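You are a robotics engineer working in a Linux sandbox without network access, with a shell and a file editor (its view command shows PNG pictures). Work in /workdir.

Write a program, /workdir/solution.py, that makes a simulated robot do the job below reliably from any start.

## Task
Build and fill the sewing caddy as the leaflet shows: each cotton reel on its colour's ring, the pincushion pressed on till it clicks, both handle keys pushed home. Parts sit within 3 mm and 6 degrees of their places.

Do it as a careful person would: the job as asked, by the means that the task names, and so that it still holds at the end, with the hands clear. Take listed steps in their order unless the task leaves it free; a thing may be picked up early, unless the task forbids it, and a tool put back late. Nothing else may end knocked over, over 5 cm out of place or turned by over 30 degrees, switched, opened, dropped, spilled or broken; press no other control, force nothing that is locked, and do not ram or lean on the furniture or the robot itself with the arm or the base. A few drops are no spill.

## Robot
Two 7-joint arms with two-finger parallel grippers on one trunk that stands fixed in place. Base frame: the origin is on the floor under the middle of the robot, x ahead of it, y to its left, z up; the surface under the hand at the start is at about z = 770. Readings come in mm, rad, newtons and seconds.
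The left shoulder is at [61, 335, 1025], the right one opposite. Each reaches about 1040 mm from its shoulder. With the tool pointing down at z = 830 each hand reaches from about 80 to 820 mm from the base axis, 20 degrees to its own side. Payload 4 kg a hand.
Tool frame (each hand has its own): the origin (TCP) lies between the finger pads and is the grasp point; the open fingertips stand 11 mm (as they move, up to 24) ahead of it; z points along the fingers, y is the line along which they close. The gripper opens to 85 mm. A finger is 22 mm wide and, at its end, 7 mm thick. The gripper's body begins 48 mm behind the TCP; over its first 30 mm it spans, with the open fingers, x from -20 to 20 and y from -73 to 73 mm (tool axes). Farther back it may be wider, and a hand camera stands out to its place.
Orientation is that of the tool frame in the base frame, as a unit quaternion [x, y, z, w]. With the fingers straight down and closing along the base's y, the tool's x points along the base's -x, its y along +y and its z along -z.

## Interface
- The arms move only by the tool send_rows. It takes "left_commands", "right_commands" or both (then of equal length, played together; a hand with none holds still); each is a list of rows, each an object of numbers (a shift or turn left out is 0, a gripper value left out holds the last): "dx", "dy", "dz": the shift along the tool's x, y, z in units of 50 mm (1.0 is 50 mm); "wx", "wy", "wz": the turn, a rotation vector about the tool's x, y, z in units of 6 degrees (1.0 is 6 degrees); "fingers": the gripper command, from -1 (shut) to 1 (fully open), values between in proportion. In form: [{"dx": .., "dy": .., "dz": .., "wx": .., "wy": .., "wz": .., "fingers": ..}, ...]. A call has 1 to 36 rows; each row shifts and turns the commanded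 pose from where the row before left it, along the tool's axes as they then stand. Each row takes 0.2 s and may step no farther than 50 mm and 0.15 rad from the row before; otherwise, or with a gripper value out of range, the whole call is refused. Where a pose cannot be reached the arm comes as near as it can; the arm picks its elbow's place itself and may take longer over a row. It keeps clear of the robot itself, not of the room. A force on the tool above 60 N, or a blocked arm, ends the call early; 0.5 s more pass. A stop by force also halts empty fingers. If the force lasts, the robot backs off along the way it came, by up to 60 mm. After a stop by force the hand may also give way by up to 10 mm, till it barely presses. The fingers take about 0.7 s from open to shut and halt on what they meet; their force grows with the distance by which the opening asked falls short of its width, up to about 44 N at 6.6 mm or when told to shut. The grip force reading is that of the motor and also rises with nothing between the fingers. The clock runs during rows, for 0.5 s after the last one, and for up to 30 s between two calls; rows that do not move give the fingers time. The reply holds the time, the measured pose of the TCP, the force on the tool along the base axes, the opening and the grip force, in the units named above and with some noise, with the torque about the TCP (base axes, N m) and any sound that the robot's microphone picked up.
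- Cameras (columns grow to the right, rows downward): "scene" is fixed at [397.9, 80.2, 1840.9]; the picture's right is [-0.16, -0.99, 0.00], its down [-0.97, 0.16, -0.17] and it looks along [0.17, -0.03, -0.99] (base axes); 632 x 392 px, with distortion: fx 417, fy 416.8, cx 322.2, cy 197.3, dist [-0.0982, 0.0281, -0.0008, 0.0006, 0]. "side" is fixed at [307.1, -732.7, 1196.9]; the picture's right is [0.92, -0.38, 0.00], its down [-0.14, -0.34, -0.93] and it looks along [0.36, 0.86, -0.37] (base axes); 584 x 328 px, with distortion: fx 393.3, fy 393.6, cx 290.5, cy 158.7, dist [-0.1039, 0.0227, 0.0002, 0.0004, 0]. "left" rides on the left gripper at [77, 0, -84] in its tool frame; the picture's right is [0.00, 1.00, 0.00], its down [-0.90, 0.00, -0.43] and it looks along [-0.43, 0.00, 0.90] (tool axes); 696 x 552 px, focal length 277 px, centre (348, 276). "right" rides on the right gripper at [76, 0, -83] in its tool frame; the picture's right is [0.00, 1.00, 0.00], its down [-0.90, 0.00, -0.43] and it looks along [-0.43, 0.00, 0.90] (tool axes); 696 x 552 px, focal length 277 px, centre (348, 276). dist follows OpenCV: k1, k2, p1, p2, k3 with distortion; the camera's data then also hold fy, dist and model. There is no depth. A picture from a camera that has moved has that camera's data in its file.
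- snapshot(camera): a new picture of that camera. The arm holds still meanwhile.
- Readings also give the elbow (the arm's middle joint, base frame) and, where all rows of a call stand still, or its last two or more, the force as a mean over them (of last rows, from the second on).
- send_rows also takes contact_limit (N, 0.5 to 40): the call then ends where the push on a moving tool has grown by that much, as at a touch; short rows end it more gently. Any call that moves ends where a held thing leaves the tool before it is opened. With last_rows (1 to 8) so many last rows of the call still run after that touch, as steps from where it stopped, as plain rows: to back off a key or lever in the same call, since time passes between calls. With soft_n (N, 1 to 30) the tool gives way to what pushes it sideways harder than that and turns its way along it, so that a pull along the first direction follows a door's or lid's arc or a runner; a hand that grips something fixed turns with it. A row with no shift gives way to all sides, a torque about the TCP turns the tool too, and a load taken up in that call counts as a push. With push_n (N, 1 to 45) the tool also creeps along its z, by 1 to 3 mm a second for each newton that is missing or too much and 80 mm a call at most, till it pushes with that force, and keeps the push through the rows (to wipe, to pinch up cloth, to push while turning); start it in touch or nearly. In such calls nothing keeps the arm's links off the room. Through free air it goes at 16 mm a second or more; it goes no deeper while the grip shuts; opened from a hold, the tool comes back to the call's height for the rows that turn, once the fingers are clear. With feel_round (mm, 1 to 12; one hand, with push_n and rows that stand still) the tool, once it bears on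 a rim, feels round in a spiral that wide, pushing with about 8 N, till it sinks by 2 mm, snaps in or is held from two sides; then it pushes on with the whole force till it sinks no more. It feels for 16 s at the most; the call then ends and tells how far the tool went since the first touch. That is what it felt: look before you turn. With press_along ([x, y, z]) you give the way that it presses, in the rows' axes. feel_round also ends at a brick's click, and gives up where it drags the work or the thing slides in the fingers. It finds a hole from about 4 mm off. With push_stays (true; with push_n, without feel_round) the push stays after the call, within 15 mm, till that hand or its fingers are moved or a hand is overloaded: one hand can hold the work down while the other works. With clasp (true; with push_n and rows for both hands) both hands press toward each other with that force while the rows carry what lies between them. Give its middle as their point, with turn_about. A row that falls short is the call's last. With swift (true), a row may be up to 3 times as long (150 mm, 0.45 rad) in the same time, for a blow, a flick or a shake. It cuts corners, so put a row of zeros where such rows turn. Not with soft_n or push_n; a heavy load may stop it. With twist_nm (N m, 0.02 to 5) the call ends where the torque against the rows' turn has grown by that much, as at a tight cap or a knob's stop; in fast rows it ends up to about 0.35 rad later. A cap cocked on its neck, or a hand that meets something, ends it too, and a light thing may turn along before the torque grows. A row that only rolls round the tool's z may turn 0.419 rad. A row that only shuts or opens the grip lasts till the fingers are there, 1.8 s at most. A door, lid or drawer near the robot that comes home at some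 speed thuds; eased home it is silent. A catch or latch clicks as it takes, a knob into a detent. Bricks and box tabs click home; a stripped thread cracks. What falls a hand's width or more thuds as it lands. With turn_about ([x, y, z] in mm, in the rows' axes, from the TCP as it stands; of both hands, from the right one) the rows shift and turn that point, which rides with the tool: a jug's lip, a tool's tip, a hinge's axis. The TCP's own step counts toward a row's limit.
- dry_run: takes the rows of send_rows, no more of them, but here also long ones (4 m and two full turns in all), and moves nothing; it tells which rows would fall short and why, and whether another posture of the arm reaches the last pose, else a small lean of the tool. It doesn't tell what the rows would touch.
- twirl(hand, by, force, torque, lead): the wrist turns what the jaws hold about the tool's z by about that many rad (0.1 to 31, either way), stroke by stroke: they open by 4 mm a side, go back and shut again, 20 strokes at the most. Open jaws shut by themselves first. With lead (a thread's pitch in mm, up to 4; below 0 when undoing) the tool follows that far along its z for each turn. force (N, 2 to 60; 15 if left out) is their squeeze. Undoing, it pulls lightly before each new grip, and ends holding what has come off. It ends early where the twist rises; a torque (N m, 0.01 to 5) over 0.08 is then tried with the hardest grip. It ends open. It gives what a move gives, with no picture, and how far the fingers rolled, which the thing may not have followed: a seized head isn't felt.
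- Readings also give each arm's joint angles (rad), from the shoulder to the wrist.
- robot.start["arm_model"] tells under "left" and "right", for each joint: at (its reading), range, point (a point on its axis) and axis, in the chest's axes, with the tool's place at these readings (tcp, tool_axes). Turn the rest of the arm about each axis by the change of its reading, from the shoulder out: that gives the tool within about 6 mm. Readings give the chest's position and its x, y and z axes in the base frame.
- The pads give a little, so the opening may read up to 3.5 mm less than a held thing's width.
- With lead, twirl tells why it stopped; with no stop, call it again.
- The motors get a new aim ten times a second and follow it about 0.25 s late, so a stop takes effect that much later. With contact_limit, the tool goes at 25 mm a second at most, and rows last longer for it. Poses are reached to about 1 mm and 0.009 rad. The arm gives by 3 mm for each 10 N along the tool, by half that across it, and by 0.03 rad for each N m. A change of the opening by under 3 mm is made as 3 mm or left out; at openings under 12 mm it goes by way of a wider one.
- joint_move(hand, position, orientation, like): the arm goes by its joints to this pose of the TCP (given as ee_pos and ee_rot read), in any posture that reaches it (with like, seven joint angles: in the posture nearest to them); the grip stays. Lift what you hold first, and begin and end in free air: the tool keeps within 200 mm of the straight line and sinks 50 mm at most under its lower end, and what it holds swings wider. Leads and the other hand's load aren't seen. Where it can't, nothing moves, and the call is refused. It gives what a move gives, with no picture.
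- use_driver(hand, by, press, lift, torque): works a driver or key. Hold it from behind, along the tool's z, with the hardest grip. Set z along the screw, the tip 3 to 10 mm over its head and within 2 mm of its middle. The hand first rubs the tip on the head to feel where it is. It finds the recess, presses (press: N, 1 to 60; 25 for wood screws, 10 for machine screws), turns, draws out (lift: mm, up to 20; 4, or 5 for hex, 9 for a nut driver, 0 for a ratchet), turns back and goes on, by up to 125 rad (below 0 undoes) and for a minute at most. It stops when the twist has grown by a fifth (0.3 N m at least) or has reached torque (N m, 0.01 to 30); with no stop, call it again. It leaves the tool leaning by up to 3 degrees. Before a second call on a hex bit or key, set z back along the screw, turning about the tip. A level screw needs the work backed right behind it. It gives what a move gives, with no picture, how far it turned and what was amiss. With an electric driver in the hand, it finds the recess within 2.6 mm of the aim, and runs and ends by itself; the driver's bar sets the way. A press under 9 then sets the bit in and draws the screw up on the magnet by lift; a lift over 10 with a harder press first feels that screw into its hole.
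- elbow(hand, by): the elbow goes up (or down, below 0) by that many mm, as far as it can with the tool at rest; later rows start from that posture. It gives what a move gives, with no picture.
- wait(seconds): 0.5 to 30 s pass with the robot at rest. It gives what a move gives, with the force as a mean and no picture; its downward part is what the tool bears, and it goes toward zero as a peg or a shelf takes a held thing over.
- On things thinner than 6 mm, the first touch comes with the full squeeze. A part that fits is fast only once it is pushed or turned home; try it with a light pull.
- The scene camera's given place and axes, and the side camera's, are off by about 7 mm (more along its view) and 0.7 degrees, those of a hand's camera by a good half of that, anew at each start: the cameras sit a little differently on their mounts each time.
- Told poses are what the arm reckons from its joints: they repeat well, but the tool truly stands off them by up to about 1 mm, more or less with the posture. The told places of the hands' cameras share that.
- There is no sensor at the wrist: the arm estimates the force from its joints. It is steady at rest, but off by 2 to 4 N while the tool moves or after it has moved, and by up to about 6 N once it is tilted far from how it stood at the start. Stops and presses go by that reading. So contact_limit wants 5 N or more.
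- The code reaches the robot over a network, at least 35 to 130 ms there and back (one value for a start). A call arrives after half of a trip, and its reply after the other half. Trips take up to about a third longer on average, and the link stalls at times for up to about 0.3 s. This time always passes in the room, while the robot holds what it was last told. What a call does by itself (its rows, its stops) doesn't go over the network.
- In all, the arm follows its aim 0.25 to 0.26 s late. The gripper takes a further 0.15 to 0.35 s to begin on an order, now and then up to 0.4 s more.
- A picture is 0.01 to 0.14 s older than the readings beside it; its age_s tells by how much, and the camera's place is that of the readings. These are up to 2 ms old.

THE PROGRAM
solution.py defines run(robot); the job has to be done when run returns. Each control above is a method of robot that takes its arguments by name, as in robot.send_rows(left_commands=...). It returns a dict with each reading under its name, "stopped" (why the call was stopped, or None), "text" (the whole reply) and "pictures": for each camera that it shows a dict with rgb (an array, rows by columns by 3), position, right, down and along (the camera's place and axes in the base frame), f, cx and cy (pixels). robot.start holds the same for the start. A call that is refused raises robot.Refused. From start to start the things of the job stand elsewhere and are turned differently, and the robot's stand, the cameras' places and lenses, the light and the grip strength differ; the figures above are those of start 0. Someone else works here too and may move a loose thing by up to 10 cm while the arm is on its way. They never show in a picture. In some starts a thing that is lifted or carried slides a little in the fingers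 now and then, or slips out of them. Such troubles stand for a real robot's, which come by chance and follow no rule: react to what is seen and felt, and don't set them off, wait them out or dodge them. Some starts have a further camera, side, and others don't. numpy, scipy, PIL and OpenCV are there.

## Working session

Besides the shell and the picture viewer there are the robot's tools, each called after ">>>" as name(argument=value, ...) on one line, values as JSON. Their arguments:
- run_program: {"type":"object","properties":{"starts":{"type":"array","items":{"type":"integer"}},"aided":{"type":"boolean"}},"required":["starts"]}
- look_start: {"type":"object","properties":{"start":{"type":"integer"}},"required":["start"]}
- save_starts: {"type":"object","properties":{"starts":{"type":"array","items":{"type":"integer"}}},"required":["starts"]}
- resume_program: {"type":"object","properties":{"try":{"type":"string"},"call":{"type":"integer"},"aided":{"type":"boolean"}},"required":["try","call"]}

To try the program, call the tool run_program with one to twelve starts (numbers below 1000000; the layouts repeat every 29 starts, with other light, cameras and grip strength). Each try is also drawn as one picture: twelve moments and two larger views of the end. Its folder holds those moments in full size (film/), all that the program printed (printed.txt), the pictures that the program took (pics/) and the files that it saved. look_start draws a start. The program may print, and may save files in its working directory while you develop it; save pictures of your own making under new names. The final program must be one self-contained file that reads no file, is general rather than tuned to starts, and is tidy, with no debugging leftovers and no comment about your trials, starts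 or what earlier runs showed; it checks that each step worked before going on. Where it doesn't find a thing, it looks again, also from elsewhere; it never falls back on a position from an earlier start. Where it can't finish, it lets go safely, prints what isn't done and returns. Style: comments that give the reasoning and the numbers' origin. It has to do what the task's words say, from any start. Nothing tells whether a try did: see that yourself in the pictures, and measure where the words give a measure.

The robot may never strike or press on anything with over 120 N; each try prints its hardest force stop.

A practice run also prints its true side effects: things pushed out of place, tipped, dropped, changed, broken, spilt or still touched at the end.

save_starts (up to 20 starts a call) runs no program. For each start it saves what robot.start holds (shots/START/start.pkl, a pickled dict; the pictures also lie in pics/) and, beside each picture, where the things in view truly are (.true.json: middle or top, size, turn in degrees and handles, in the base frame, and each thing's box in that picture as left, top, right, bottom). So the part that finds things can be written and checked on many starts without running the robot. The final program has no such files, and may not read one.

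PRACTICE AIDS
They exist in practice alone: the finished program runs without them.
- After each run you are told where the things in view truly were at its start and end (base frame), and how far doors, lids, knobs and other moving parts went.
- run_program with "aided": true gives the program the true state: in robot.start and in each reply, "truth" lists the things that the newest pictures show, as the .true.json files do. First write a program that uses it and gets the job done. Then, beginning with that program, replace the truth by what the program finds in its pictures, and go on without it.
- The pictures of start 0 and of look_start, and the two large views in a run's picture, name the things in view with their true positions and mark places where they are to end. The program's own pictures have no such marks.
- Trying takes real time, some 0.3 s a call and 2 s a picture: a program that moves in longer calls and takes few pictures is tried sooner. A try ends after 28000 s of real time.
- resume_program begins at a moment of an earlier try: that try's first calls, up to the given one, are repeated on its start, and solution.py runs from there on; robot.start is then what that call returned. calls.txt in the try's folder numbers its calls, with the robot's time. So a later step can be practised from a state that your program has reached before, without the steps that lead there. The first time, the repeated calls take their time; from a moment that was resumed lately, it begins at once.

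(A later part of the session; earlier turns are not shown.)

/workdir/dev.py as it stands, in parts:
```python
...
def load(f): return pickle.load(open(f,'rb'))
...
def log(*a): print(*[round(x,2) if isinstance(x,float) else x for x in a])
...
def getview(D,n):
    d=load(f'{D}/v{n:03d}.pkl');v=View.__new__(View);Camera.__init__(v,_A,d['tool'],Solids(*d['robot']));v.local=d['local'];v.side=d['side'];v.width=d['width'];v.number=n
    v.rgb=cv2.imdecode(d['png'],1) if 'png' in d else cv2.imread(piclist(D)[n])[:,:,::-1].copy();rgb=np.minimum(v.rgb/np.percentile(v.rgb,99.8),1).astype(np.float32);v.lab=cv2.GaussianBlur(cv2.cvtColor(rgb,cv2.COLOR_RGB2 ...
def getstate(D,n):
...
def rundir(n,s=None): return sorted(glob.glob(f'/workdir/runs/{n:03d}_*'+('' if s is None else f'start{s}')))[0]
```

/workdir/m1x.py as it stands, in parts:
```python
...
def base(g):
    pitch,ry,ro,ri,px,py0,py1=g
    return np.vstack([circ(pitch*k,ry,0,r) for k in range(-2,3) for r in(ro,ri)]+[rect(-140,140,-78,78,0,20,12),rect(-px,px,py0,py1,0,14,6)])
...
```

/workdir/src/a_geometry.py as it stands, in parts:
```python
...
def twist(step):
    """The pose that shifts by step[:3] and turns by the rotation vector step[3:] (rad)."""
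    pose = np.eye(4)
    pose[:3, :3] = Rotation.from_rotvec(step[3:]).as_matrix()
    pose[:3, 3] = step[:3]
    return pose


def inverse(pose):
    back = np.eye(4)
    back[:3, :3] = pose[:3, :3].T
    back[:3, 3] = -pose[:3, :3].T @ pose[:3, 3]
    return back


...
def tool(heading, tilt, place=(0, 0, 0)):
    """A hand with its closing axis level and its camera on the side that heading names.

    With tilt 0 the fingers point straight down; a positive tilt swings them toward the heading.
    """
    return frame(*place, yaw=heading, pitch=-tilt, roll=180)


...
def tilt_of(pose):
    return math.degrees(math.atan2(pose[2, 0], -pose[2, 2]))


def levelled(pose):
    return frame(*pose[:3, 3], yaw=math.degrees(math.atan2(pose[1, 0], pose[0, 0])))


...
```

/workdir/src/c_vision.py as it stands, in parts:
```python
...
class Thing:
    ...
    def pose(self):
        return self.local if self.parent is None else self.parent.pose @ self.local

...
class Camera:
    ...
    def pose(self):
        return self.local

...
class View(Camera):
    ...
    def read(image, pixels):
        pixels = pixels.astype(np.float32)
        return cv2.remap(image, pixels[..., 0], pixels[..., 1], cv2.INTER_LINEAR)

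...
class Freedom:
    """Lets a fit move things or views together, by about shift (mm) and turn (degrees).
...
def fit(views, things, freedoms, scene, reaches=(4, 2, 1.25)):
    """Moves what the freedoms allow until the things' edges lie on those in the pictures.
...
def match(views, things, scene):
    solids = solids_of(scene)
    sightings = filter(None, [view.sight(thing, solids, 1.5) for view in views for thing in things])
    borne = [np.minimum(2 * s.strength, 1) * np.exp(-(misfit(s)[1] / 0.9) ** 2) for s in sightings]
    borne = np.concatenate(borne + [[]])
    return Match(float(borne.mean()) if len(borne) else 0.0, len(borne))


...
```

```bash
cd /workdir; cat src/h_job.py src/z_dev.py
```

```text
# ---------------------------------------------------------------- putting it together

class Job(Bench):

    def approach(self, part, plan):
        """Brings the open hand over the part, looking twice; returns False if things have moved."""
        arm, opening = plan.arm, plan.grasp.width + 10
        grip = part.pose @ plan.grasp.pose
        looks = [arm.facing(part.middle(), heading_of(grip), tilt_of(grip) + more, away)
                 for more in (0, 15) for away in (200, 240, 280, 330)]
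        look = next((pose for pose in looks if self.free(arm, pose)), None)
        if look is not None:
            self.travel(arm, look, opening)
            if self.review([View(arm)], part):
                return False
        self.travel(arm, self.clear_of(part, part.pose @ plan.grasp.pose, opening), opening)
        return not self.review([View(arm)], part)

    def clear_of(self, part, pose, opening):
        """The hand's pose, raised till the fingertips are 12 mm over the part."""
        tips = carry(pose, [(x, 0, fingertip(opening)) for x in (-11, 11)])
        return shifted(pose, (part.skin()[:, 2].max() - tips[:, 2].min() + 12) * UP)

    def fetch(self, part):
        """Picks the part up with a grasp that also serves at its seat, or at a spot on the way."""
        plan = self.plan(part, part.pose, part.rest, self.seating(part)) or self.plan_relay(part)
        if plan is None:
            part.lose()
            raise Trouble(f"no hand can take the {part.name} as it lies")
        arm, grasp = plan.arm, plan.grasp
        part.put(plan.pick, part.parent)
        log("plan", part.name, arm.side, "tilt", round(tilt_of(part.pose @ grasp.pose)), "w", grasp.width, "cost", round(plan.cost, 1), "head", round(heading_of(part.pose @ grasp.pose)), "" if plan.target.seated else "RELAY")  #dev
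        if not self.approach(part, plan):
            return
        grip = part.pose @ grasp.pose
        if arm.move(shifted(grip, 4 * UP), contact_limit=10) or arm.settle(grip, 0.8):
            if distance(arm.pose, grip) > 4:
                arm.balked.append(grip)
                raise Trouble(f"the fingers met something on their way to the {part.name}")
            arm.move(shifted(arm.pose, 0.5 * UP))
        arm.grip(0)
        width = arm.width
        if not -4 < width - grasp.width < 2.5:
            arm.grip(grasp.width + 10)
            raise Trouble(f"the fingers closed to {width:.1f} mm on the {part.name}")
        part.origin, part.target, part.attempts = (part.pose, part.rest), plan.target, 0
        # The pads centre the part and square it to themselves; only their own plane is left open.
        offset = (inverse(arm.pose) @ grip)[:3, 3] * [1, 0, 1]
        part.local, part.parent = shifted(inverse(grasp.pose), offset), arm
        arm.load, arm.hold, arm.clicked, arm.other.clicked = part, width, False, False
        obstacles = self.obstacles()
        lift = next((z for z in range(25, 75, 5) if obstacles.gap(part.skin() + z * UP) > 12), 75)
        arm.move(shifted(arm.pose, lift * UP), step=6)

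    def deliver(self, part):
        """Offers the held part to its seat; if this grasp won't do for that, sets it down."""
        arm = part.parent
        grasp = Grasp(inverse(part.local), arm.hold)
        planned = [part.target] if not part.target.seated else [self.seating(part)] if part.attempts < 4 else []
        others = (self.clearing(part, rest) for rest in sorted(part.kind.rests, key=lambda rest: not rest.steady))
        for target in itertools.chain(planned, others):
            # The planned margin has to absorb how the part really lies in the fingers.
            target.margin = -0.3
            landing = self.landing(arm, part, grasp, target)
            if landing:
                break
        else:
            raise Trouble(f"there is no place to put the {part.name}")
        seat = inverse(self.base.pose) @ landing.goal
        self.travel(arm, landing.hover @ grasp.pose)
        self.line_up(arm, part)
        goal = self.base.pose @ seat if target.seated else landing.goal
        before, now = landing.goal @ grasp.pose, goal @ inverse(part.local)
        if distance(before, now) > 8 or angle_between(before, now) > 4:
            return
        part.attempts += 1
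        if not target.seated:
            self.set_down(arm, part, goal, target.rest, landing.short)
        elif part.shape is KEY:
            self.slide(arm, part, goal, landing.short)
        else:
            self.lower(arm, part, goal, landing.short)

    def let_go(self, arm, part, pose, parent, rest):
        arm.load = None
        part.put(pose, parent)
        part.rest = rest
        arm.grip(arm.width + 7)
        arm.move(self.clear_of(part, arm.pose, arm.width), step=8)

    def set_down(self, arm, part, goal, rest, short):
        down = goal @ inverse(part.local)
        arm.move(shifted(down, (short + 8) * UP), contact_limit=8)
        arm.move(shifted(down, (short or -4) * UP), step=1.5, contact_limit=5)
        self.let_go(arm, part, shifted(goal, (part.pose - goal)[:3, 3] * [1, 1, 0]), None, rest)

    def lower(self, arm, part, goal, short):
        """Lowers the held part into its hole or onto its post, and pushes it home."""
        travel = part.kind.travel

        def over(height):
            return part.short_of(goal, height) @ inverse(part.local)

        def height():
            return (part.pose - goal)[2, 3]

        # Slowly through the mouth, so that a miss ends gently.
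        mouth = over(travel - 3)
        (arm.move(over(travel + 7), contact_limit=8) or arm.settle(over(travel + 3))
         or arm.follow(between(arm.pose, mouth, 1.2, 3) + between(mouth, over(short - 1), 4, 3), contact_limit=6))
        log("DOWN", part.name, part.attempts, (part.pose - goal)[:3, 3], "short", short)  #dev
        if height() > short + 3:
            # A firmer push takes it off a chamfer.  After a miss, the hand also feels round.
            arm.press(-UP, 12, rows=3)
            if height() > travel - 3 and part.attempts > 1:
                arm.press(-UP, 10, feel_round=3)
            log("CAUGHT", (part.pose - goal)[:3, 3])  #dev
            if height() > travel - 3:
                arm.move(shifted(arm.pose, HOVER * UP))
                raise Trouble(f"the {part.name} missed its seat")
            arm.move(shifted(arm.pose, (short - 1 - height()) * UP), step=4, contact_limit=12)
        # The cushion's catch takes 15 to 25 N; the other parts only have to reach the bottom.
        for force in () if short else (20, 27) if part.shape is CUSHION else (9,):
            if not arm.clicked:
                arm.press(-UP, force)
                log("PRESSED", part.name, force, height(), arm.force)  #dev
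        self.let_go(arm, part, self.base.pose @ part.seat, self.base, part.kind.rests[0])

    def slide(self, arm, key, goal, short):
        """Sets the held key on the bar and slides it into the tenon as far as the fingers can go."""
        travel = key.kind.travel

        def before(back, height):
            return goal @ frame(-back, 0, height) @ inverse(key.local)

        # The hole's floor is flush with the bar, so a touch on the bar gives the height.
        (arm.move(before(travel + 3, 7), contact_limit=8) or arm.settle(before(travel + 3, 3))
         or arm.move(before(travel + 3, -3), step=0.8, contact_limit=6))
        level = (key.pose - goal)[2, 3] + 0.2
        arm.settle(before(travel + 1, level))
        arm.move(before(short, level), step=1.5, contact_limit=7)
        back = -(inverse(goal) @ key.pose)[0, 3]
        log("SLID", key.attempts, "level", level, (inverse(goal) @ key.pose)[:3, 3], "short", short, arm.force)  #dev
        # The first 4 mm of the shank taper; past them it is in the hole.
        if back > travel - 5:
            arm.move(before(travel + 5, level))
            arm.move(before(travel + 5, HOVER))
            raise Trouble("the key missed its hole")
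        self.let_go(arm, key, key.short_of(goal, back), self.base, key.kind.rests[0])

    def handle(self, part, offered, turns):
        """The easiest of the grasps on a seated part for either hand, as (arm, tool pose)."""
        best, seat = None, self.base.pose @ part.seat
        for grasp, arm in itertools.product(offered, self.arms):
            tools = seat @ np.array(turns) @ grasp.pose
            found = self.stance(arm, tools, frame(z=30) @ tools, grasp.width, self.obstacles(part), 0.5)
            cost = found and found[0] + awkwardness(tools[0]) + distance(arm.pose, tools[0]) / 200
            if found and (best is None or cost < best[0]):
                best = cost, arm, tools[found[1]]
        if best is None:
            raise Trouble(f"no hand can get at the {part.name} to push it home")
        return best[1:]

    def push(self, part, proud):
        """Presses on the top of a part that isn't quite down, or hasn't clicked."""
        # A post stands out of a reel or the ribbon spool: the fingertips go on either side of it.
        opening = 14 if part.shape in (REEL, RIBBON) else 0
        top = part.shape.skin[:, 2].max()
        arm, pose = self.handle(part, grasps([0, 90], opening, top + max(proud, 0), 0, tilts=range(-15, 31, 5)), part.rest.alike)
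        self.travel(arm, shifted(pose, 15 * UP), opening)
        arm.move(shifted(pose, -(proud + 3) * UP), step=2, contact_limit=7)
        for force in (22, 30, 38) if part.shape is CUSHION else (14,):
            if not arm.clicked:
                arm.press(-UP, force, rows=6)
                log("PUSHED", part.name, force, (arm.pose - pose)[2, 3] + proud, arm.force)  #dev
        arm.move(shifted(pose, 20 * UP))

    def pinch(self, key, proud):
        """Squeezes the key's head and the tenon together; a push from one side would shift the caddy."""
        # Head and tenon together are 28 mm thick; the shank, 6 mm high, passes under the fingertips.
        span = 28 + proud + 9
        arm, pose = self.handle(key, grasps([90, -90], span, 7.8, 4, (6 - proud / 2, 0)), [frame()])
        out = key.pose[:3, 0]
        self.travel(arm, shifted(pose, 26 * UP), span)
        if arm.move(shifted(pose, 4 * UP), contact_limit=8) or arm.settle(pose, 0.8):
            if distance(arm.pose, pose) > 3:
                arm.balked.append(pose)
                raise Trouble("the fingers met something on their way to the key's head")
        # As the fingers close, the hand moves out so that the outer one stays just off the tenon.
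        for width in np.linspace(span, 32, math.ceil((span - 32) / 5) + 1)[1:]:
            shift = (span - width) / 2 - 2.5
            arm.follow([shifted(pose, shift * out) @ frame(z=fingertip(span) - fingertip(width))] * 3, width)
        arm.grip(0)
        width = arm.width
        log("PINCH", width, arm.force)  #dev
        arm.grip(max(width, 28) + 8)
        arm.move(shifted(arm.pose, 28 * UP))
        key.local = key.seat
        if not 25 < width < 29.5:
            raise Trouble(f"key and tenon together measure {width:.1f} mm")

    def confirm(self, part):
        """Checks that a part is home, and sees to it if it isn't quite."""
        def home():
            return proud < 2 and (part.shape is not CUSHION or any(arm.clicked for arm in self.arms))

        proud = self.proudness(part)
        if not home() or part.shape is KEY:
            (self.pinch if part.shape is KEY else self.push)(part, max(proud, 0))
            # Pressed home, it may seem a millimetre farther off before it counts as stuck.
            proud = self.proudness(part) - 1
        if not home():
            if part.shape is not KEY:
                part.put(part.pose, None)
            raise Trouble(f"the {part.name} won't go home")
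        part.local, part.done = part.seat, True

    def recoil(self):
        """After trouble, lifts any hand that is down among the things."""
        for arm in self.arms:
            if self.obstacles().gap(carry(arm.pose, self.hand_skin(arm.width))) < 10:
                arm.move(shifted(arm.pose, 30 * UP), contact_limit=15)

    def complete(self, part):
        """Works on a part, each turn doing what its state asks for, till it is home or stuck."""
        troubles, troubled = [], False
        for arm in self.arms:
            arm.balked.clear()
        for _ in range(40):
            try:
                if troubled:
                    troubled = False
                    self.recoil()
                if not part.known:
                    self.seek(part)
                elif part.parent is self.base:
                    self.confirm(part)
                elif part.parent in self.arms:
                    self.deliver(part)
                else:
                    self.fetch(part)
            except Trouble as trouble:
                print("Trouble:", trouble)
                log_trouble(self, trouble)  #dev
                troubled = True
                troubles += [] if "slipped" in str(trouble) else [trouble]
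            if part.done or len(troubles) >= (8 if part.parent else 2):
                return

    def build(self):
        self.survey()
        for step in self.steps:
            # The far seats first, so that no finished part is in the way to them.
            # One that is stuck gets a second turn when the others have made room.
            for part in sorted(step, key=lambda part: -(self.base.pose @ part.seat)[0, 3]) * 2:
                if not part.done:
                    log("=====", part.name)  #dev
                    self.complete(part)
                    self.unload()
            if all(part.done for part in step) or part.shape is not UPRIGHT and part.shape is not BAR: continue  #dev
            if not all(part.done for part in step):
                raise Trouble(f"the step with the {step[0].name} can't be finished")

    def unload(self):
        """Lets go of anything still held, on whatever is under it."""
        for arm in self.arms:
            try:
                if arm.load:
                    arm.move(shifted(arm.pose, -300 * UP), contact_limit=6)
                    self.let_go(arm, arm.load, arm.load.pose, None, arm.load.rest)
            except Trouble as trouble:
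                print("Trouble:", trouble)

    def finish(self):
        self.unload()
        for arm in sorted(self.arms, key=lambda arm: arm.pose[0, 3]) * 2:
            try:
                self.withdraw(arm)
            except Trouble as trouble:
                print("Trouble:", trouble)


def run(robot):
    job = Job(robot)
    try:
        job.build()
    except (Trouble, robot.Refused) as trouble:
        print("Stopped:", trouble)
    job.finish()
    missing = [part.name for part in job.parts if not part.done]
    print("Not done: " + ", ".join(missing) if missing else "The caddy is built and filled.")
    log_end(job)  #dev


import pickle, time, traceback
np.set_printoptions(suppress=True, precision=2, linewidth=250)
_T0 = time.time()
_VIEWS = []
_CALLS = [0]
def log(*a):
    with open('log.txt', 'a') as f: print(*[round(x, 2) if isinstance(x, float) else x for x in a], file=f)
def show(T):
    return "(%.2f %.2f %.2f | %.2f %.2f %.2f)" % (*T[:3, 3], *Rotation.from_matrix(T[:3, :3]).as_euler('ZYX', degrees=True))
def log_send(arm, rows, options, reply):
    goal = getattr(arm, 'goal', None); arm.goal = None
    extra = [l for l in reply['text'].split('\n') if not l.startswith(('left_', 'right_', 'chest', 'time_s', 'left joints', 'right joints'))]
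    err = '' if goal is None else 'err %s %.2f' % ((arm.pose - goal)[:3, 3].round(1), angle_between(arm.pose, goal))
    r, w, e = arm.posture(arm.pose)
    extra = [x.replace("the force on the tool changed by as much as was asked; the commanded pose now lies on the row's line, as far along as the tool got", 'CONTACT') for x in extra]
    log('   .', _CALLS[0], arm.side[0], len(rows), {k: v for k, v in options.items() if k != 'press_along'} or '', arm.pose[:3, 3].round(1), err, 'F', arm.force, 'w', arm.width, reply[arm.side + '_grasp_force'],
        'room %.0f elb %.0f' % (r[0], np.linalg.norm(e[0] - arm.elbow)), 'q', np.round(arm.joints[3:], 1), 't', reply['time_s'], '%.0f' % (time.time() - _T0), extra or '')
def keep_view(view):
    view.number = len(_VIEWS); _VIEWS.append(1)
    log('   view', view.number, view.arm.side)
    pickle.dump(dict(call=_CALLS[0], tool=view.tool, local=view.local, side=view.arm.side, width=view.arm.width,
                     robot=(view.robot.poses, view.robot.halves, view.robot.rounds)), open('v%03d.pkl' % view.number, 'wb'))
_SHAPES = {id(v): k for k, v in list(globals().items()) if isinstance(v, Shape)}
def keep_state(job, views, part):
    T = [job.base, *job.racks, *job.parts]
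    pickle.dump(dict(views=[(v.number, v.local) for v in views], part=T.index(part), table=job.table, fixed=(job.fixed.poses, job.fixed.halves, job.fixed.rounds),
                     arms=[dict(mount=a.mount, hold=a.hold, load=T.index(a.load) if a.load else None, clicked=a.clicked) for a in job.arms],
                     more=[dict(known=t.known, **(dict(done=t.done, seat=t.seat, rest=t.kind.rests.index(t.rest), origin=t.origin and (t.origin[0], t.kind.rests.index(t.origin[1]))) if isinstance(t, Part) else {})) for t in T],
                     things=[(t.name, _SHAPES[id(t.shape)], t.pose, T.index(t.parent) if t.parent in T else getattr(t.parent, 'side', None)) for t in T]),
                open('s%03d.pkl' % views[0].number if views else 'x%03d.pkl' % _CALLS[0], 'wb'))
def log_trouble(job, trouble):
    log('TROUBLE', trouble, 'call', _CALLS[0])
    keep_state(job, [], job.parts[0])
    if 'slipped' in str(trouble):
        job.arms[0].robot.snapshot(camera='scene')
def log_end(job):
    log('RESULT', [p.name for p in job.parts if not p.done])
    job.fixed = box(200, 1500, -1200, 1200, 0, job.table)
    views = [v for v in (job.glance(arm, carry(job.base.pose, [0, 0, 40]), 0, 20, 330) for arm in job.arms) if v]
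    if not views: return job.finish()
    fit(views, [job.base], [Freedom([view], 2, 0.3) for view in views], job.things)
    log('FINAL', [(p.name[:3], match(views, [p], job.things)) for p in job.parts])
    keep_state(job, views, job.parts[0])
    job.finish()
class _Counted:
    def __init__(self, robot): self._r = robot
    def __getattr__(self, k):
        f = getattr(self._r, k)
        if k in ('start', 'Refused'): return f
        def g(*a, **kw):
            _CALLS[0] += 1
            return f(*a, **kw)
        return g
_run = run
def run(robot):
    try: _run(_Counted(robot))
    except Exception:
        log(traceback.format_exc()); print(traceback.format_exc()[-600:])
    log('END real', time.time() - _T0, 'cpu', time.process_time())
```

```bash
cd /workdir; cat dev.py v1.py v3.py t7.py t2.py; cat L R; ls runs | tail -30; nproc; free -g
```

```text
# offline helpers: loads the program's parts into one namespace
import glob,pickle,sys,time,json
for _f in sorted(glob.glob('/workdir/src/[a-y]_*.py')): exec(compile(open(_f).read(),_f,'exec'))
np.set_printoptions(suppress=True,precision=2,linewidth=170)
def load(f): return pickle.load(open(f,'rb'))
from ef import tile
def gamma(im,g=.7): return np.clip((im/255.)**g*1.15*255,0,255).astype(np.uint8)
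def overlay(view,rgb,things,scene,crop=None,s=2,pad=25):
    sol=solids_of(scene);S=[x for x in (view.sight(t,sol,1.5) for t in things) if x]
    if crop is None:
        u=np.vstack([view.project(carry(t.pose,t.shape.skin)) for t in things[:1]])
        lo=np.clip(u.min(0)-pad,0,view.size-20).astype(int);hi=np.clip(u.max(0)+pad,lo+20,view.size).astype(int);crop=(lo[1],hi[1],lo[0],hi[0])
    im=cv2.resize(gamma(rgb[crop[0]:crop[1],crop[2]:crop[3],::-1]),None,fx=s,fy=s,interpolation=cv2.INTER_CUBIC)
    for x in S:
        P,e,_=misfit(x)
        for p,ee,k in zip((view.project(P)-[crop[2],crop[0]]+.5)*s-.5,e,x.strength):
            cv2.circle(im,(int(round(p[0])),int(round(p[1]))),1,(0,255,0) if k>.2 and abs(ee)<.7 else (0,0,255),-1)
    return im
def log(*a): print(*[round(x,2) if isinstance(x,float) else x for x in a])
def show(T): return "(%.2f %.2f %.2f | %.2f %.2f %.2f)" % (*T[:3, 3], *Rotation.from_matrix(T[:3, :3]).as_euler('ZYX', degrees=True))
def keep_view(v): pass
def keep_state(*a): pass
class _A:
    lens=(276.8,np.array([347.5,275.5]),np.array([696,552]));mount=np.eye(4)
def piclist(D): return sorted([f for f in glob.glob(D+'/pics/*.png') if f.endswith(('left.png','right.png')) and not f.split('/')[-1].startswith('000_')],key=lambda f:int(f.split('/')[-1].split('_')[0]))
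def getview(D,n):
    d=load(f'{D}/v{n:03d}.pkl');v=View.__new__(View);Camera.__init__(v,_A,d['tool'],Solids(*d['robot']));v.local=d['local'];v.side=d['side'];v.width=d['width'];v.number=n
    v.rgb=cv2.imdecode(d['png'],1) if 'png' in d else cv2.imread(piclist(D)[n])[:,:,::-1].copy();rgb=np.minimum(v.rgb/np.percentile(v.rgb,99.8),1).astype(np.float32);v.lab=cv2.GaussianBlur(cv2.cvtColor(rgb,cv2.COLOR_RGB2Lab),(0,0),.6);return v
def getstate(D,n):
    d=load(f'{D}/s{n:03d}.pkl');V=[]
    for k,l in d['views']: v=getview(D,k);v.local=l;V.append(v)
    T=[Thing(a,globals()[b],c) for a,b,c,_ in d['things']]
    for t,(_,_,c,p) in zip(T,d['things']):
        t.holder=p if isinstance(p,str) else None
        if isinstance(p,int): t.put(c,T[p])
    p=T[d['part']] if d['part'] is not None else None
    if 'more' in d: T=[t for t,m in zip(T,d['more']) if m['known'] or t is p]
    return V,T,p
def rundir(n,s=None): return sorted(glob.glob(f'/workdir/runs/{n:03d}_*'+('' if s is None else f'start{s}')))[0]
from dev import *
ims=[]
for a in sys.argv[1:]:
    if '_' in a: D=glob.glob('/workdir/runs/*'+a.replace('_','_start'))[0];S=sorted(int(f[-7:-4]) for f in glob.glob(D+'/s*.pkl'));continue
    V,T,p=getstate(D,S[int(a)] if int(a)<0 else int(a))
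    for v in V:
        im=overlay(v,v.rgb,[p],T,s=3,pad=26);k=370/max(im.shape[:2]);im=cv2.resize(im,None,fx=k,fy=k,interpolation=cv2.INTER_AREA if k<1 else cv2.INTER_CUBIC)
        cv2.putText(im,f'{v.number}',(3,14),0,.5,(0,255,255));ims.append(im)
tile(ims,'tmp/o.png',W=1500)
# v3.py RUN_START state... : whole-picture overlays of the base (and the part)
from dev import *
ims=[]
for a in sys.argv[1:]:
    if '_' in a: D=glob.glob('/workdir/runs/*'+a.replace('_','_start'))[0];continue
    V,T,p=getstate(D,int(a))
    for v in V:
        im=overlay(v,v.rgb,T,T,crop=(0,552,0,696),s=1);cv2.putText(im,f'{v.number}',(3,14),0,.5,(0,255,255));ims.append(im)
tile(ims,'tmp/o.png',W=1400)
from dev import *
D=rundir(13,44);V,T,p=getstate(D,57)
tl=V[0].tool;pads=tl@frame(z=fingertip(V[0].width)-8,roll=90);others=[t for t in T if t is not p]
nom=p.pose.copy()
for views in (V,V[1:]):
    S=search(views,[p],pads,inverse(pads)@nom,(20,20),1.5,range(-36,37,3),others,6)
    for s in S:
        p.put(nom,None);m=choose(V,[p],[s],T,(1.5,1.5,.3),(.25,.25,1.5),inverse(nom)@pads)
        print(show(inverse(pads)@s@inverse(nom)@pads),show(inverse(pads)@p.pose@inverse(nom)@pads),m,[match([v],[p],T) for v in V])
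    p.put(nom,None);print()
v=V[1];e=v.edge_field(1.0,[v.visible_edges(t,solids_of(others)) for t in others])
u=v.project(p.middle()).astype(int);c=np.s_[max(u[1]-70,0):u[1]+70,max(u[0]-70,0):u[0]+70]
tile([cv2.resize(x,None,fx=4,fy=4) for x in (v.rgb[c][:,:,::-1].copy(),np.repeat((np.linalg.norm(e,axis=2)[c]*300).clip(0,255).astype(np.uint8)[:,:,None],3,2))],'tmp/o.png',W=1200)
from dev import *
class Rb:
    def __init__(s,k): s.start=load(f'shots/{k}/start.pkl')
def truth(k):
    T=[]
    for c in ('scene','left','right','side'):
        try: T+=json.load(open(f'shots/{k}/pics/000_{c}.true.json'))['things']
        except FileNotFoundError: pass
    return T
def setup(k,cls=None):
    T=truth(k);f=lambda n:[t for t in T if t['name']==n]
    R=(cls or Room)(Rb(k));R.table=770
    b=f('sewing caddy base')[0];R.base.local=frame(*b['centre'][:2],806,b['yaw'])
    b=f('red cotton reel')[0];R.racks[0].local=frame(*b['centre'][:2],794,b['yaw'])@frame(-36,-35)
    b=f('caddy handle bar')[0];R.racks[1].local=frame(*b['centre'][:2],796,b['yaw']-90)@frame(-68,0)
    U=[]
    for t in f('caddy upright'):
        if not any(abs(t['centre'][0]-u['centre'][0])+abs(t['centre'][1]-u['centre'][1])<5 for u in U): U.append(t)
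    for p,t in zip([p for p in R.parts if p.name=='upright'],U): p.put(frame(*t['centre'][:2],t['foot_top_z'][0],t['yaw']),None)
    for t in (R.base,*R.racks,*R.parts): t.known=True
    far=max(carry(R.base.pose,BASE.skin)[:,0].max()+10,815)
    R.fixed=box(250,1500,-1000,1000,700,770)+box(0,60,-320,200,0,320).at(frame(far,0,770,pitch=24))
    return R
def chain(R,p):
    o=''
    for i in range(4):
        pl=R.plan(p,p.pose,p.rest,R.seating(p)) or R.plan_relay(p)
        if not pl: return o+'NONE'
        L=R.landing(pl.arm,p,pl.grasp,pl.target)
        o+=f"{pl.arm.side[0]}{tilt_of(pl.pick@pl.grasp.pose):.0f}"+(f",{tilt_of(L.goal@pl.grasp.pose):.0f}" if p.rest is not pl.target.rest else '')+f"/{pl.cost:.0f}"+(f's{L.short}' if L.short!=pl.target.shorts[0] else '')
        if pl.target.seated: return o
        o+='>';p.put(L.goal,None);p.rest=pl.target.rest
    return o+'LOOP'
if __name__=='__main__':
  for k in map(int,sys.argv[1:]):
    R=setup(k);o=[];t=time.time()
    for step in R.steps:
      for p in sorted(step,key=lambda p:-(R.base.pose@p.seat)[0,3]):
        o.append(p.name[:3]+':'+chain(R,p))
        p.put(R.base.pose@p.seat,R.base)
    print(k,' '.join(o),'%.0fs'%(time.time()-t),flush=True)
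#!/bin/bash
# L run start [pattern] : the log without per-call lines
f=$(printf "runs/%03d_start%s/log.txt" $1 $2); grep -n -v '^   \.\|^   view' $f | grep -E "${3:-.}" | cut -c1-${W:-220}
#!/bin/bash
# R run start from to : raw log lines
f=$(printf "runs/%03d_start%s/log.txt" $1 $2); sed -n "$3,$4p" $f | sed -e "s/{'contact_limit': \([0-9]*\)}/c\1/; s/the commanded pose is now the measured one//; s/  */ /g" | cut -c1-${W:-230}
003_start0
004_start0
005_start0
006_start0
007_start0
008_start0
009_start0
010_start0
011_start0
011_start1
011_start2
011_start3
012_start29
012_start30
012_start31
012_start32
013_start33
013_start34
013_start35
013_start36
013_start37
013_start38
013_start39
013_start40
013_start41
013_start42
013_start43
013_start44
014_start44
2
               total        used        free      shared  buff/cache   available
Mem:               3           0           3           0           0           3
Swap:              0           0           0
```

```bash
cd /workdir; grep -h -o "\['.*'\]" runs/01[234]_*/log.txt | sed 's/[0-9.]\+/N/g' | sort | uniq -c | sort -rn | cut -c1-420 | head -30; python - <<'E'
import json,glob,collections
H=collections.defaultdict(list)
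for k in range(29):
    for f in glob.glob(f'/workdir/shots/{k}/pics/*.true.json'):
        for t in json.load(open(f))['things']:
            if not any(w in t['name'] for w in ('caddy','reel')): H[t['name']].append((k,t.get('centre'),t.get('foot_top_z')))
for n,v in H.items(): print(n,len(v),v[0])
E
```

```text
     66 ['left hand out of reach, approached as far as the arm can: row N (row N: joint N at its end (N is at the shoulder); short by N mm and N rad)']
     42 ['stopped in row N (left hand): CONTACT']
     19 ['left hand out of reach, approached as far as the arm can: row N (row N: the arm would meet the other arm; short by N mm and N rad)']
     17 ['stopped in row N (right hand): CONTACT']
     17 ['right hand out of reach, approached as far as the arm can: row N (row N: joint N at its end (N is at the shoulder); short by N mm and N rad)']
     16 ['heard: snap']
      3 ['stopped in row N (left hand): the held thing left the tool; the commanded pose is now the measured one']
      2 ['stopped in row N (right hand): the held thing left the tool; the commanded pose is now the measured one']
      2 ['key']
      1 ['upright', 'handle bar', 'key', 'key']
      1 ['the right tool went since the first touch: [N, N, -N]', 'stopped in row N (right hand): it sank and bears again, or is held from two sides; the commanded pose is now the measured one']
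      1 ['right hand out of reach, approached as far as the arm can: row N']
      1 ['pin']
      1 ['pin', 'pin', 'reel', 'reel', 'reel']
      1 ['pin', 'pin', 'pin', 'pin', 'reel', 'reel', 'reel', 'reel', 'reel', 'upright', 'upright', 'handle bar', 'key', 'key']
      1 ['left hand out of reach, approached as far as the arm can: row N']
handle key 232 (0, [547.0, 443.0, 803.0], [796.0, 811.0])
spool pin 464 (0, [653.0, -148.0, 817.0], [775.0, 860.0])
```

```bash
cd /workdir; cat t6.py | head -40; cat runs/014_start44/log.txt | cut -c1-260 | head -40
```

```text
from t2 import *
R=setup(14,Job)
for p in R.parts: p.put(R.base.pose@p.seat,R.base)
key=max(R.parts[-2:],key=lambda p:p.pose[0,3]);print(show(key.pose))
ob=R.obstacles(key);sk=R.hand_skin(49)
for arm in R.arms:
  for h in (90,-90):
    for t in (-60,-40,-20,0,20,30,40,50,60,70,80):
        o=[]
        for roll in (0,-15,15,-25,25):
            g=grasps([h],49,7.8,4,(0,0),tilts=[t])[0];T=key.pose@frame(z=11)@frame(pitch=roll)@frame(z=-11)@g.pose
            r=arm.room(T)[0];o.append(f'{r:.0f}/{ob.gap(carry(T,sk),5):.1f}' if r>-10 else '-')
        if o!=['-']*5: print(arm.side,h,t,o)
   . 1 l 19  [ 420.   186.8 1111.6] err [-0.2 -0.1 -0.1] 0.15 F [ 1.8  1.4 -0.6] w 85.2 0.0 room 43 elb 23 q [1.4 0.1 1.5 0.1] t 4.4 2 
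turn left [ 420.   186.8 1111.6] q [ 0.15  0.19 -0.29  1.44  0.05  1.52  0.11] elbow [ 138.  324. 1438.] model [ 129.  303. 1439.] room 43.0 None None None
elbow left [ 420.   186.6 1111.6] q [ 0.15  0.19 -0.29  1.44  0.05  1.52  0.11] elbow [ 138.  324. 1438.] model [ 128.  303. 1439.] room 44.0 5.2 ['left hand out of reach, approached as far as the arm can: row 1'] []
   . 3 r 19  [ 506.2 -198.7 1032.1] err [ 0.1 -0.5  0. ] 0.25 F [ 0.3 -0.1 -1.3] w 85.2 0.0 room 62 elb 30 q [1.4 0.1 1.3 0.3] t 9.6 5 
turn right [ 506.2 -198.7 1032.1] q [ 0.13  0.4  -0.23  1.42  0.09  1.34  0.25] elbow [ 221. -314. 1413.] model [ 212. -285. 1415.] room 62.0 None None None
elbow right [ 506.1 -198.5 1031.9] q [ 0.13  0.4  -0.23  1.42  0.09  1.33  0.26] elbow [ 221. -314. 1413.] model [ 212. -285. 1415.] room 62.0 10.5 ['right hand out of reach, approached as far as the arm can: row 1'] []
   . 5 r 7  [ 428.4 -389.3 1040.2] err [-1.6  0.7  0.2] 0.55 F [ 0.5  1.  -1.4] w 85.2 0.0 room 97 elb 5 q [ 1.9 -0.1  1.   0.2] t 12.4 7 
park right [ 428.4 -389.3 1040.2] q [-0.22  0.   -0.01  1.92 -0.06  0.98  0.23] elbow [  59. -335. 1446.] model [  60. -330. 1446.] room 97.0 None None None
   . 6 l 6  [ 429.9  390.8 1040.2] err [-0.1  0.8  0.2] 0.07 F [-0.3 -0.1 -0.1] w 85.2 0.0 room 98 elb 5 q [ 1.9 -0.1  1.   0.2] t 14.4 8 
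go left [ 429.9  390.8 1040.2] q [-0.21  0.    0.    1.91 -0.06  0.97  0.24] elbow [  60.  335. 1446.] model [  61.  330. 1446.] room 98.0 None None None
elbow left [ 429.6  389.7 1040.1] q [-0.21  0.   -0.    1.92 -0.06  0.97  0.24] elbow [  59.  335. 1446.] model [  60.  330. 1446.] room 98.0 15.2 [] []
   . 8 l 11  [480.3 200.9 980. ] err [0.3 0.9 0. ] 0.18 F [-1.3  0.9 -1.6] w 85.2 0.1 room -17 elb 2 q [ 2.5 -1.9  0.7  2.6] t 18.7 10 
go left [480.3 200.9 980. ] q [-0.05  0.2   0.12  2.47 -1.9   0.74  2.58] elbow [ 144.  340. 1437.] model [ 144.  342. 1437.] room -17.0 None None None
elbow left [480.  200.8 979.8] q [-0.05  0.2   0.12  2.47 -1.9   0.74  2.58] elbow [ 145.  340. 1437.] model [ 145.  343. 1437.] room -17.0 19.6 [] []
   . 10 l 3  [471.  175.2 980.3] err [31.  75.2  0.3] 8.37 F [-1.2  1.1 -1.9] w 85.2 0.1 room -37 elb 16 q [ 2.5 -2.2  0.7  2.8] t 20.7 12 ['left hand out of reach, approached as far as the arm can: row 1 (row 1: joint 4 at its end (1 is at the shoulder); shor
go left [471.  175.2 980.3] q [-0.14  0.19 -0.15  2.53 -2.22  0.65  2.75] elbow [ 136.  346. 1438.] model [ 136.  330. 1439.] room -37.0 None None None
elbow left [470.6 175.3 979.9] q [-0.14  0.19 -0.14  2.53 -2.21  0.65  2.75] elbow [ 136.  346. 1438.] model [ 136.  330. 1439.] room -37.0 21.6 [] []
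   . 12 l 11  [639.3 421.1 999. ] err [-0.7  1.1 -1. ] 0.42 F [ 0.2  0.4 -1.2] w 85.2 0.0 room 79 elb 66 q [ 1.3 -0.4  1.2  0.4] t 25.3 14 
go left [639.3 421.1 999. ] q [ 0.12  0.6   0.55  1.25 -0.39  1.21  0.43] elbow [ 300.  306. 1369.] model [ 284.  370. 1379.] room 79.0 None None None
elbow left [639.1 420.6 999.2] q [ 0.13  0.6   0.55  1.26 -0.39  1.2   0.43] elbow [ 299.  306. 1370.] model [ 283.  369. 1379.] room 80.0 26.2 [] []
   . 14 l 12  [501.8 -99.2 999.9] err [ 1.8  0.8 -0.1] 0.56 F [-0.6  0.8 -1.4] w 85.2 0.0 room 71 elb 23 q [ 1.1 -0.2  1.3  0.4] t 29.9 17 
go left [501.8 -99.2 999.9] q [ 0.85  0.66  0.22  1.09 -0.22  1.25  0.42] elbow [ 234.  140. 1357.] model [ 249.  157. 1359.] room 71.0 None None None
elbow left [501.6 -99.3 999.8] q [ 0.85  0.66  0.22  1.09 -0.22  1.25  0.42] elbow [ 234.  140. 1357.] model [ 249.  157. 1359.] room 71.0 30.8 [] []
   . 16 l 16  [448.5  59.1 989.7] err [-1.5 -0.9 -0.3] 0.49 F [ 0.4 -0.7 -1.4] w 85.2 0.0 room 39 elb 151 q [ 1.8  0.4  0.8 -1.6] t 35.8 20 
go left [448.5  59.1 989.7] q [ 1.75  0.61  1.01  1.82  0.36  0.84 -1.62] elbow [  23.   86. 1365.] model [ 145.  166. 1403.] room 39.0 None None None
elbow left [449.2  59.3 990.2] q [ 1.48  0.49  0.56  1.81  0.68  0.97 -1.91] elbow [  85.  132. 1395.] model [ 145.  167. 1403.] room 39.0 37.5 [] []
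   . 18 l 8  [ 429.4  389.1 1040.9] err [-0.6 -0.9  0.9] 0.37 F [-1.4 -0.3 -1.8] w 85.2 0.0 room 97 elb 164 q [ 1.9  0.5  1.1 -0.4] t 40.8 22 
go left [ 429.4  389.1 1040.9] q [ 1.52 -0.41  1.33  1.94  0.5   1.08 -0.35] elbow [  62.  491. 1414.] model [  60.  330. 1446.] room 97.0 None None None
elbow left [ 429.5  389.1 1040.8] q [ 0.83 -0.04  1.02  1.94 -0.02  0.97  0.2 ] elbow [  58.  345. 1445.] model [  60.  330. 1446.] room 97.0 43.4 [] []
   . 20 l 16  [599.3 150.4 988.6] err [-0.7  0.4 -1.4] 0.19 F [-0.5  0.5 -0.7] w 85.2 0.0 room 45 elb 64 q [ 1.4 -1.1  1.5  2.2] t 47.9 26 
go left [599.3 150.4 988.6] q [ 0.14  0.72  0.44  1.41 -1.13  1.5   2.17] elbow [ 339.  296. 1338.] model [ 330.  359. 1347.] room 45.0 None None None
elbow left [599.1 151.1 988.9] q [-0.07  0.7   0.07  1.4  -0.94  1.34  2.08] elbow [ 330.  354. 1347.] model [ 330.  359. 1347.] room 45.0 49.5 [] []
   . 22 l 17  [638.7 419.9 999.9] err [-1.3 -0.1 -0.1] 0.39 F [ 0.5  0.  -1.7] w 85.2 0.0 room 79 elb 88 q [ 1.3 -0.5  1.2  0.5] t 53.6 29 
go left [638.7 419.9 999.9] q [ 0.21  0.63  0.72  1.26 -0.48  1.24  0.49] elbow [ 307.  284. 1362.] model [ 284.  368. 1379.] room 79.0 None None None
elbow left [ 639.   420.2 1000.1] q [-0.08  0.57  0.16  1.24 -0.13  1.17  0.25] elbow [ 287.  354. 1379.] model [ 284.  368. 1379.] room 79.0 55.5 [] []
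   . 24 l 5  [ 430.7  389.2 1040.2] err [ 0.7 -0.8  0.2] 0.31 F [ 0.4  0.8 -1.3] w 85.2 0.1 room 98 elb 5 q [ 1.9 -0.1  1.   0.2] t 57.9 31 
go left [ 430.7  389.2 1040.2] q [-0.06  0.    0.15  1.92 -0.06  0.97  0.23] elbow [  61.  335. 1446.] model [  61.  330. 1446.] room 98.0 None None None
   . 25 l 10  [479.5 200.  979.9] err [-0.5  0.  -0.1] 0.43 F [-2.2  1.7 -2.7] w 85.2 0.1 room -17 elb 15 q [ 2.5 -1.9  0.8  2.6] t 62.0 33 
go left [479.5 200.  979.9] q [ 0.1   0.2   0.28  2.48 -1.9   0.77  2.56] elbow [ 145.  327. 1437.] model [ 142.  342. 1437.] room -17.0 None None None
   . 26 l 3  [470.1 175.4 980.5] err [30.1 75.4  0.5] 8.45 F [-0.8  1.4 -2.3] w 85.2 0.0 room -38 elb 25 q [ 2.5 -2.2  0.6  2.8] t 63.6 34 ['left hand out of reach, approached as far as the arm can: row 1 (row 1: joint 4 at its end (1 is at the shoulder); shor
```

```bash
cd /workdir; cat > t8.py <<'E'
from dev import *
# calibration with a z prior: how well do later views agree?
for s in map(int,sys.argv[1:]):
    D=rundir(13,s);lines=open(D+'/log.txt').read().split('\n')
    cur=[];cal={}
    for l in lines:
        if l.startswith('   view'): cur.append(int(l.split()[1]))
        if l.startswith('hunt'): cur=[]
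        if l.startswith('calibrate'): cal[l.split()[1]]=cur;cur=[]
    S=sorted(int(f[-7:-4]) for f in glob.glob(D+'/s*.pkl'));V,T,p=getstate(D,S[0]);base=T[0];b0=levelled(base.pose);b0[2,3]=806
    out=[]
    for side in ('left','right'):
      for sz in (6,0.5):
        views=[getview(D,n) for n in cal[side]];m0=inverse(views[0].tool)@views[0].local
        base.local=b0.copy();mount=Freedom(views,6,.7)
        fit(views,[base],[mount,Freedom([base],(10,10,sz),(.1,.1,3))]+[Freedom([v],.25,.05) for v in views],[base],(14,8,4,2,1.25))
        M=m0@twist(mount.moved);z=base.pose[2,3];R=[]
        for n in S[::2]:
            d=load(f'{D}/s{n:03d}.pkl')
            if len(d['views'])<2: continue
            V2,T2,_=getstate(D,n)
            for v in V2:
                if v.side!=side: continue
                v.local=v.tool@M;b=T2[0];b.local=levelled(b.local)
                fit([v],[b],[Freedom([b],(5,5,5),(.1,.1,2))],T2,(8,4,2,1.25));m=match([v],[b],T2)
                if m.score>.6 and m.count>150: R.append([*b.pose[:3,3],tilt_of(v.tool)])
        R=np.array(R);print(s,side,len(views),sz,'z %.1f'%z,'later z %.1f +- %.1f'%(R[:,2].mean(),R[:,2].std()),'xy sd',R[:,:2].std(0),len(R),flush=True)
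E
python t8.py 33 34 35 37 40
```

```text
33 left 3 6 z 802.6 later z 803.5 +- 0.6 xy sd [0.552 0.983] 27
33 left 3 0.5 z 805.9 later z 806.5 +- 0.3 xy sd [0.497 1.254] 27
33 right 3 6 z 805.4 later z 805.8 +- 0.2 xy sd [0.601 1.498] 27
33 right 3 0.5 z 806.0 later z 806.3 +- 0.3 xy sd [0.602 1.648] 27
34 left 3 6 z 805.5 later z 805.9 +- 0.5 xy sd [0.323 0.483] 22
34 left 3 0.5 z 806.0 later z 806.4 +- 0.5 xy sd [0.345 0.447] 22
34 right 3 6 z 806.2 later z 806.3 +- 0.5 xy sd [0.315 0.267] 20
34 right 3 0.5 z 806.0 later z 806.2 +- 0.5 xy sd [0.304 0.236] 20
35 left 3 6 z 805.6 later z 805.8 +- 0.5 xy sd [0.338 0.509] 22
35 left 3 0.5 z 806.0 later z 806.1 +- 0.5 xy sd [0.327 0.504] 22
35 right 3 6 z 806.0 later z 806.2 +- 0.3 xy sd [0.633 0.795] 22
35 right 3 0.5 z 806.0 later z 806.3 +- 0.3 xy sd [0.639 0.816] 22
37 left 5 6 z 806.3 later z 806.6 +- 0.2 xy sd [0.367 0.25 ] 22
37 left 5 0.5 z 806.1 later z 806.5 +- 0.2 xy sd [0.365 0.266] 22
37 right 3 6 z 807.0 later z 807.0 +- 0.7 xy sd [0.47  0.449] 20
37 right 3 0.5 z 806.1 later z 806.2 +- 0.5 xy sd [0.403 0.279] 20
40 left 5 6 z 805.5 later z 804.5 +- 0.5 xy sd [0.566 0.964] 22
40 left 5 0.5 z 805.8 later z 804.7 +- 0.6 xy sd [0.594 0.837] 22
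40 right 3 6 z 806.1 later z 806.3 +- 0.2 xy sd [0.311 0.232] 20
40 right 3 0.5 z 806.0 later z 806.2 +- 0.2 xy sd [0.306 0.218] 20
```

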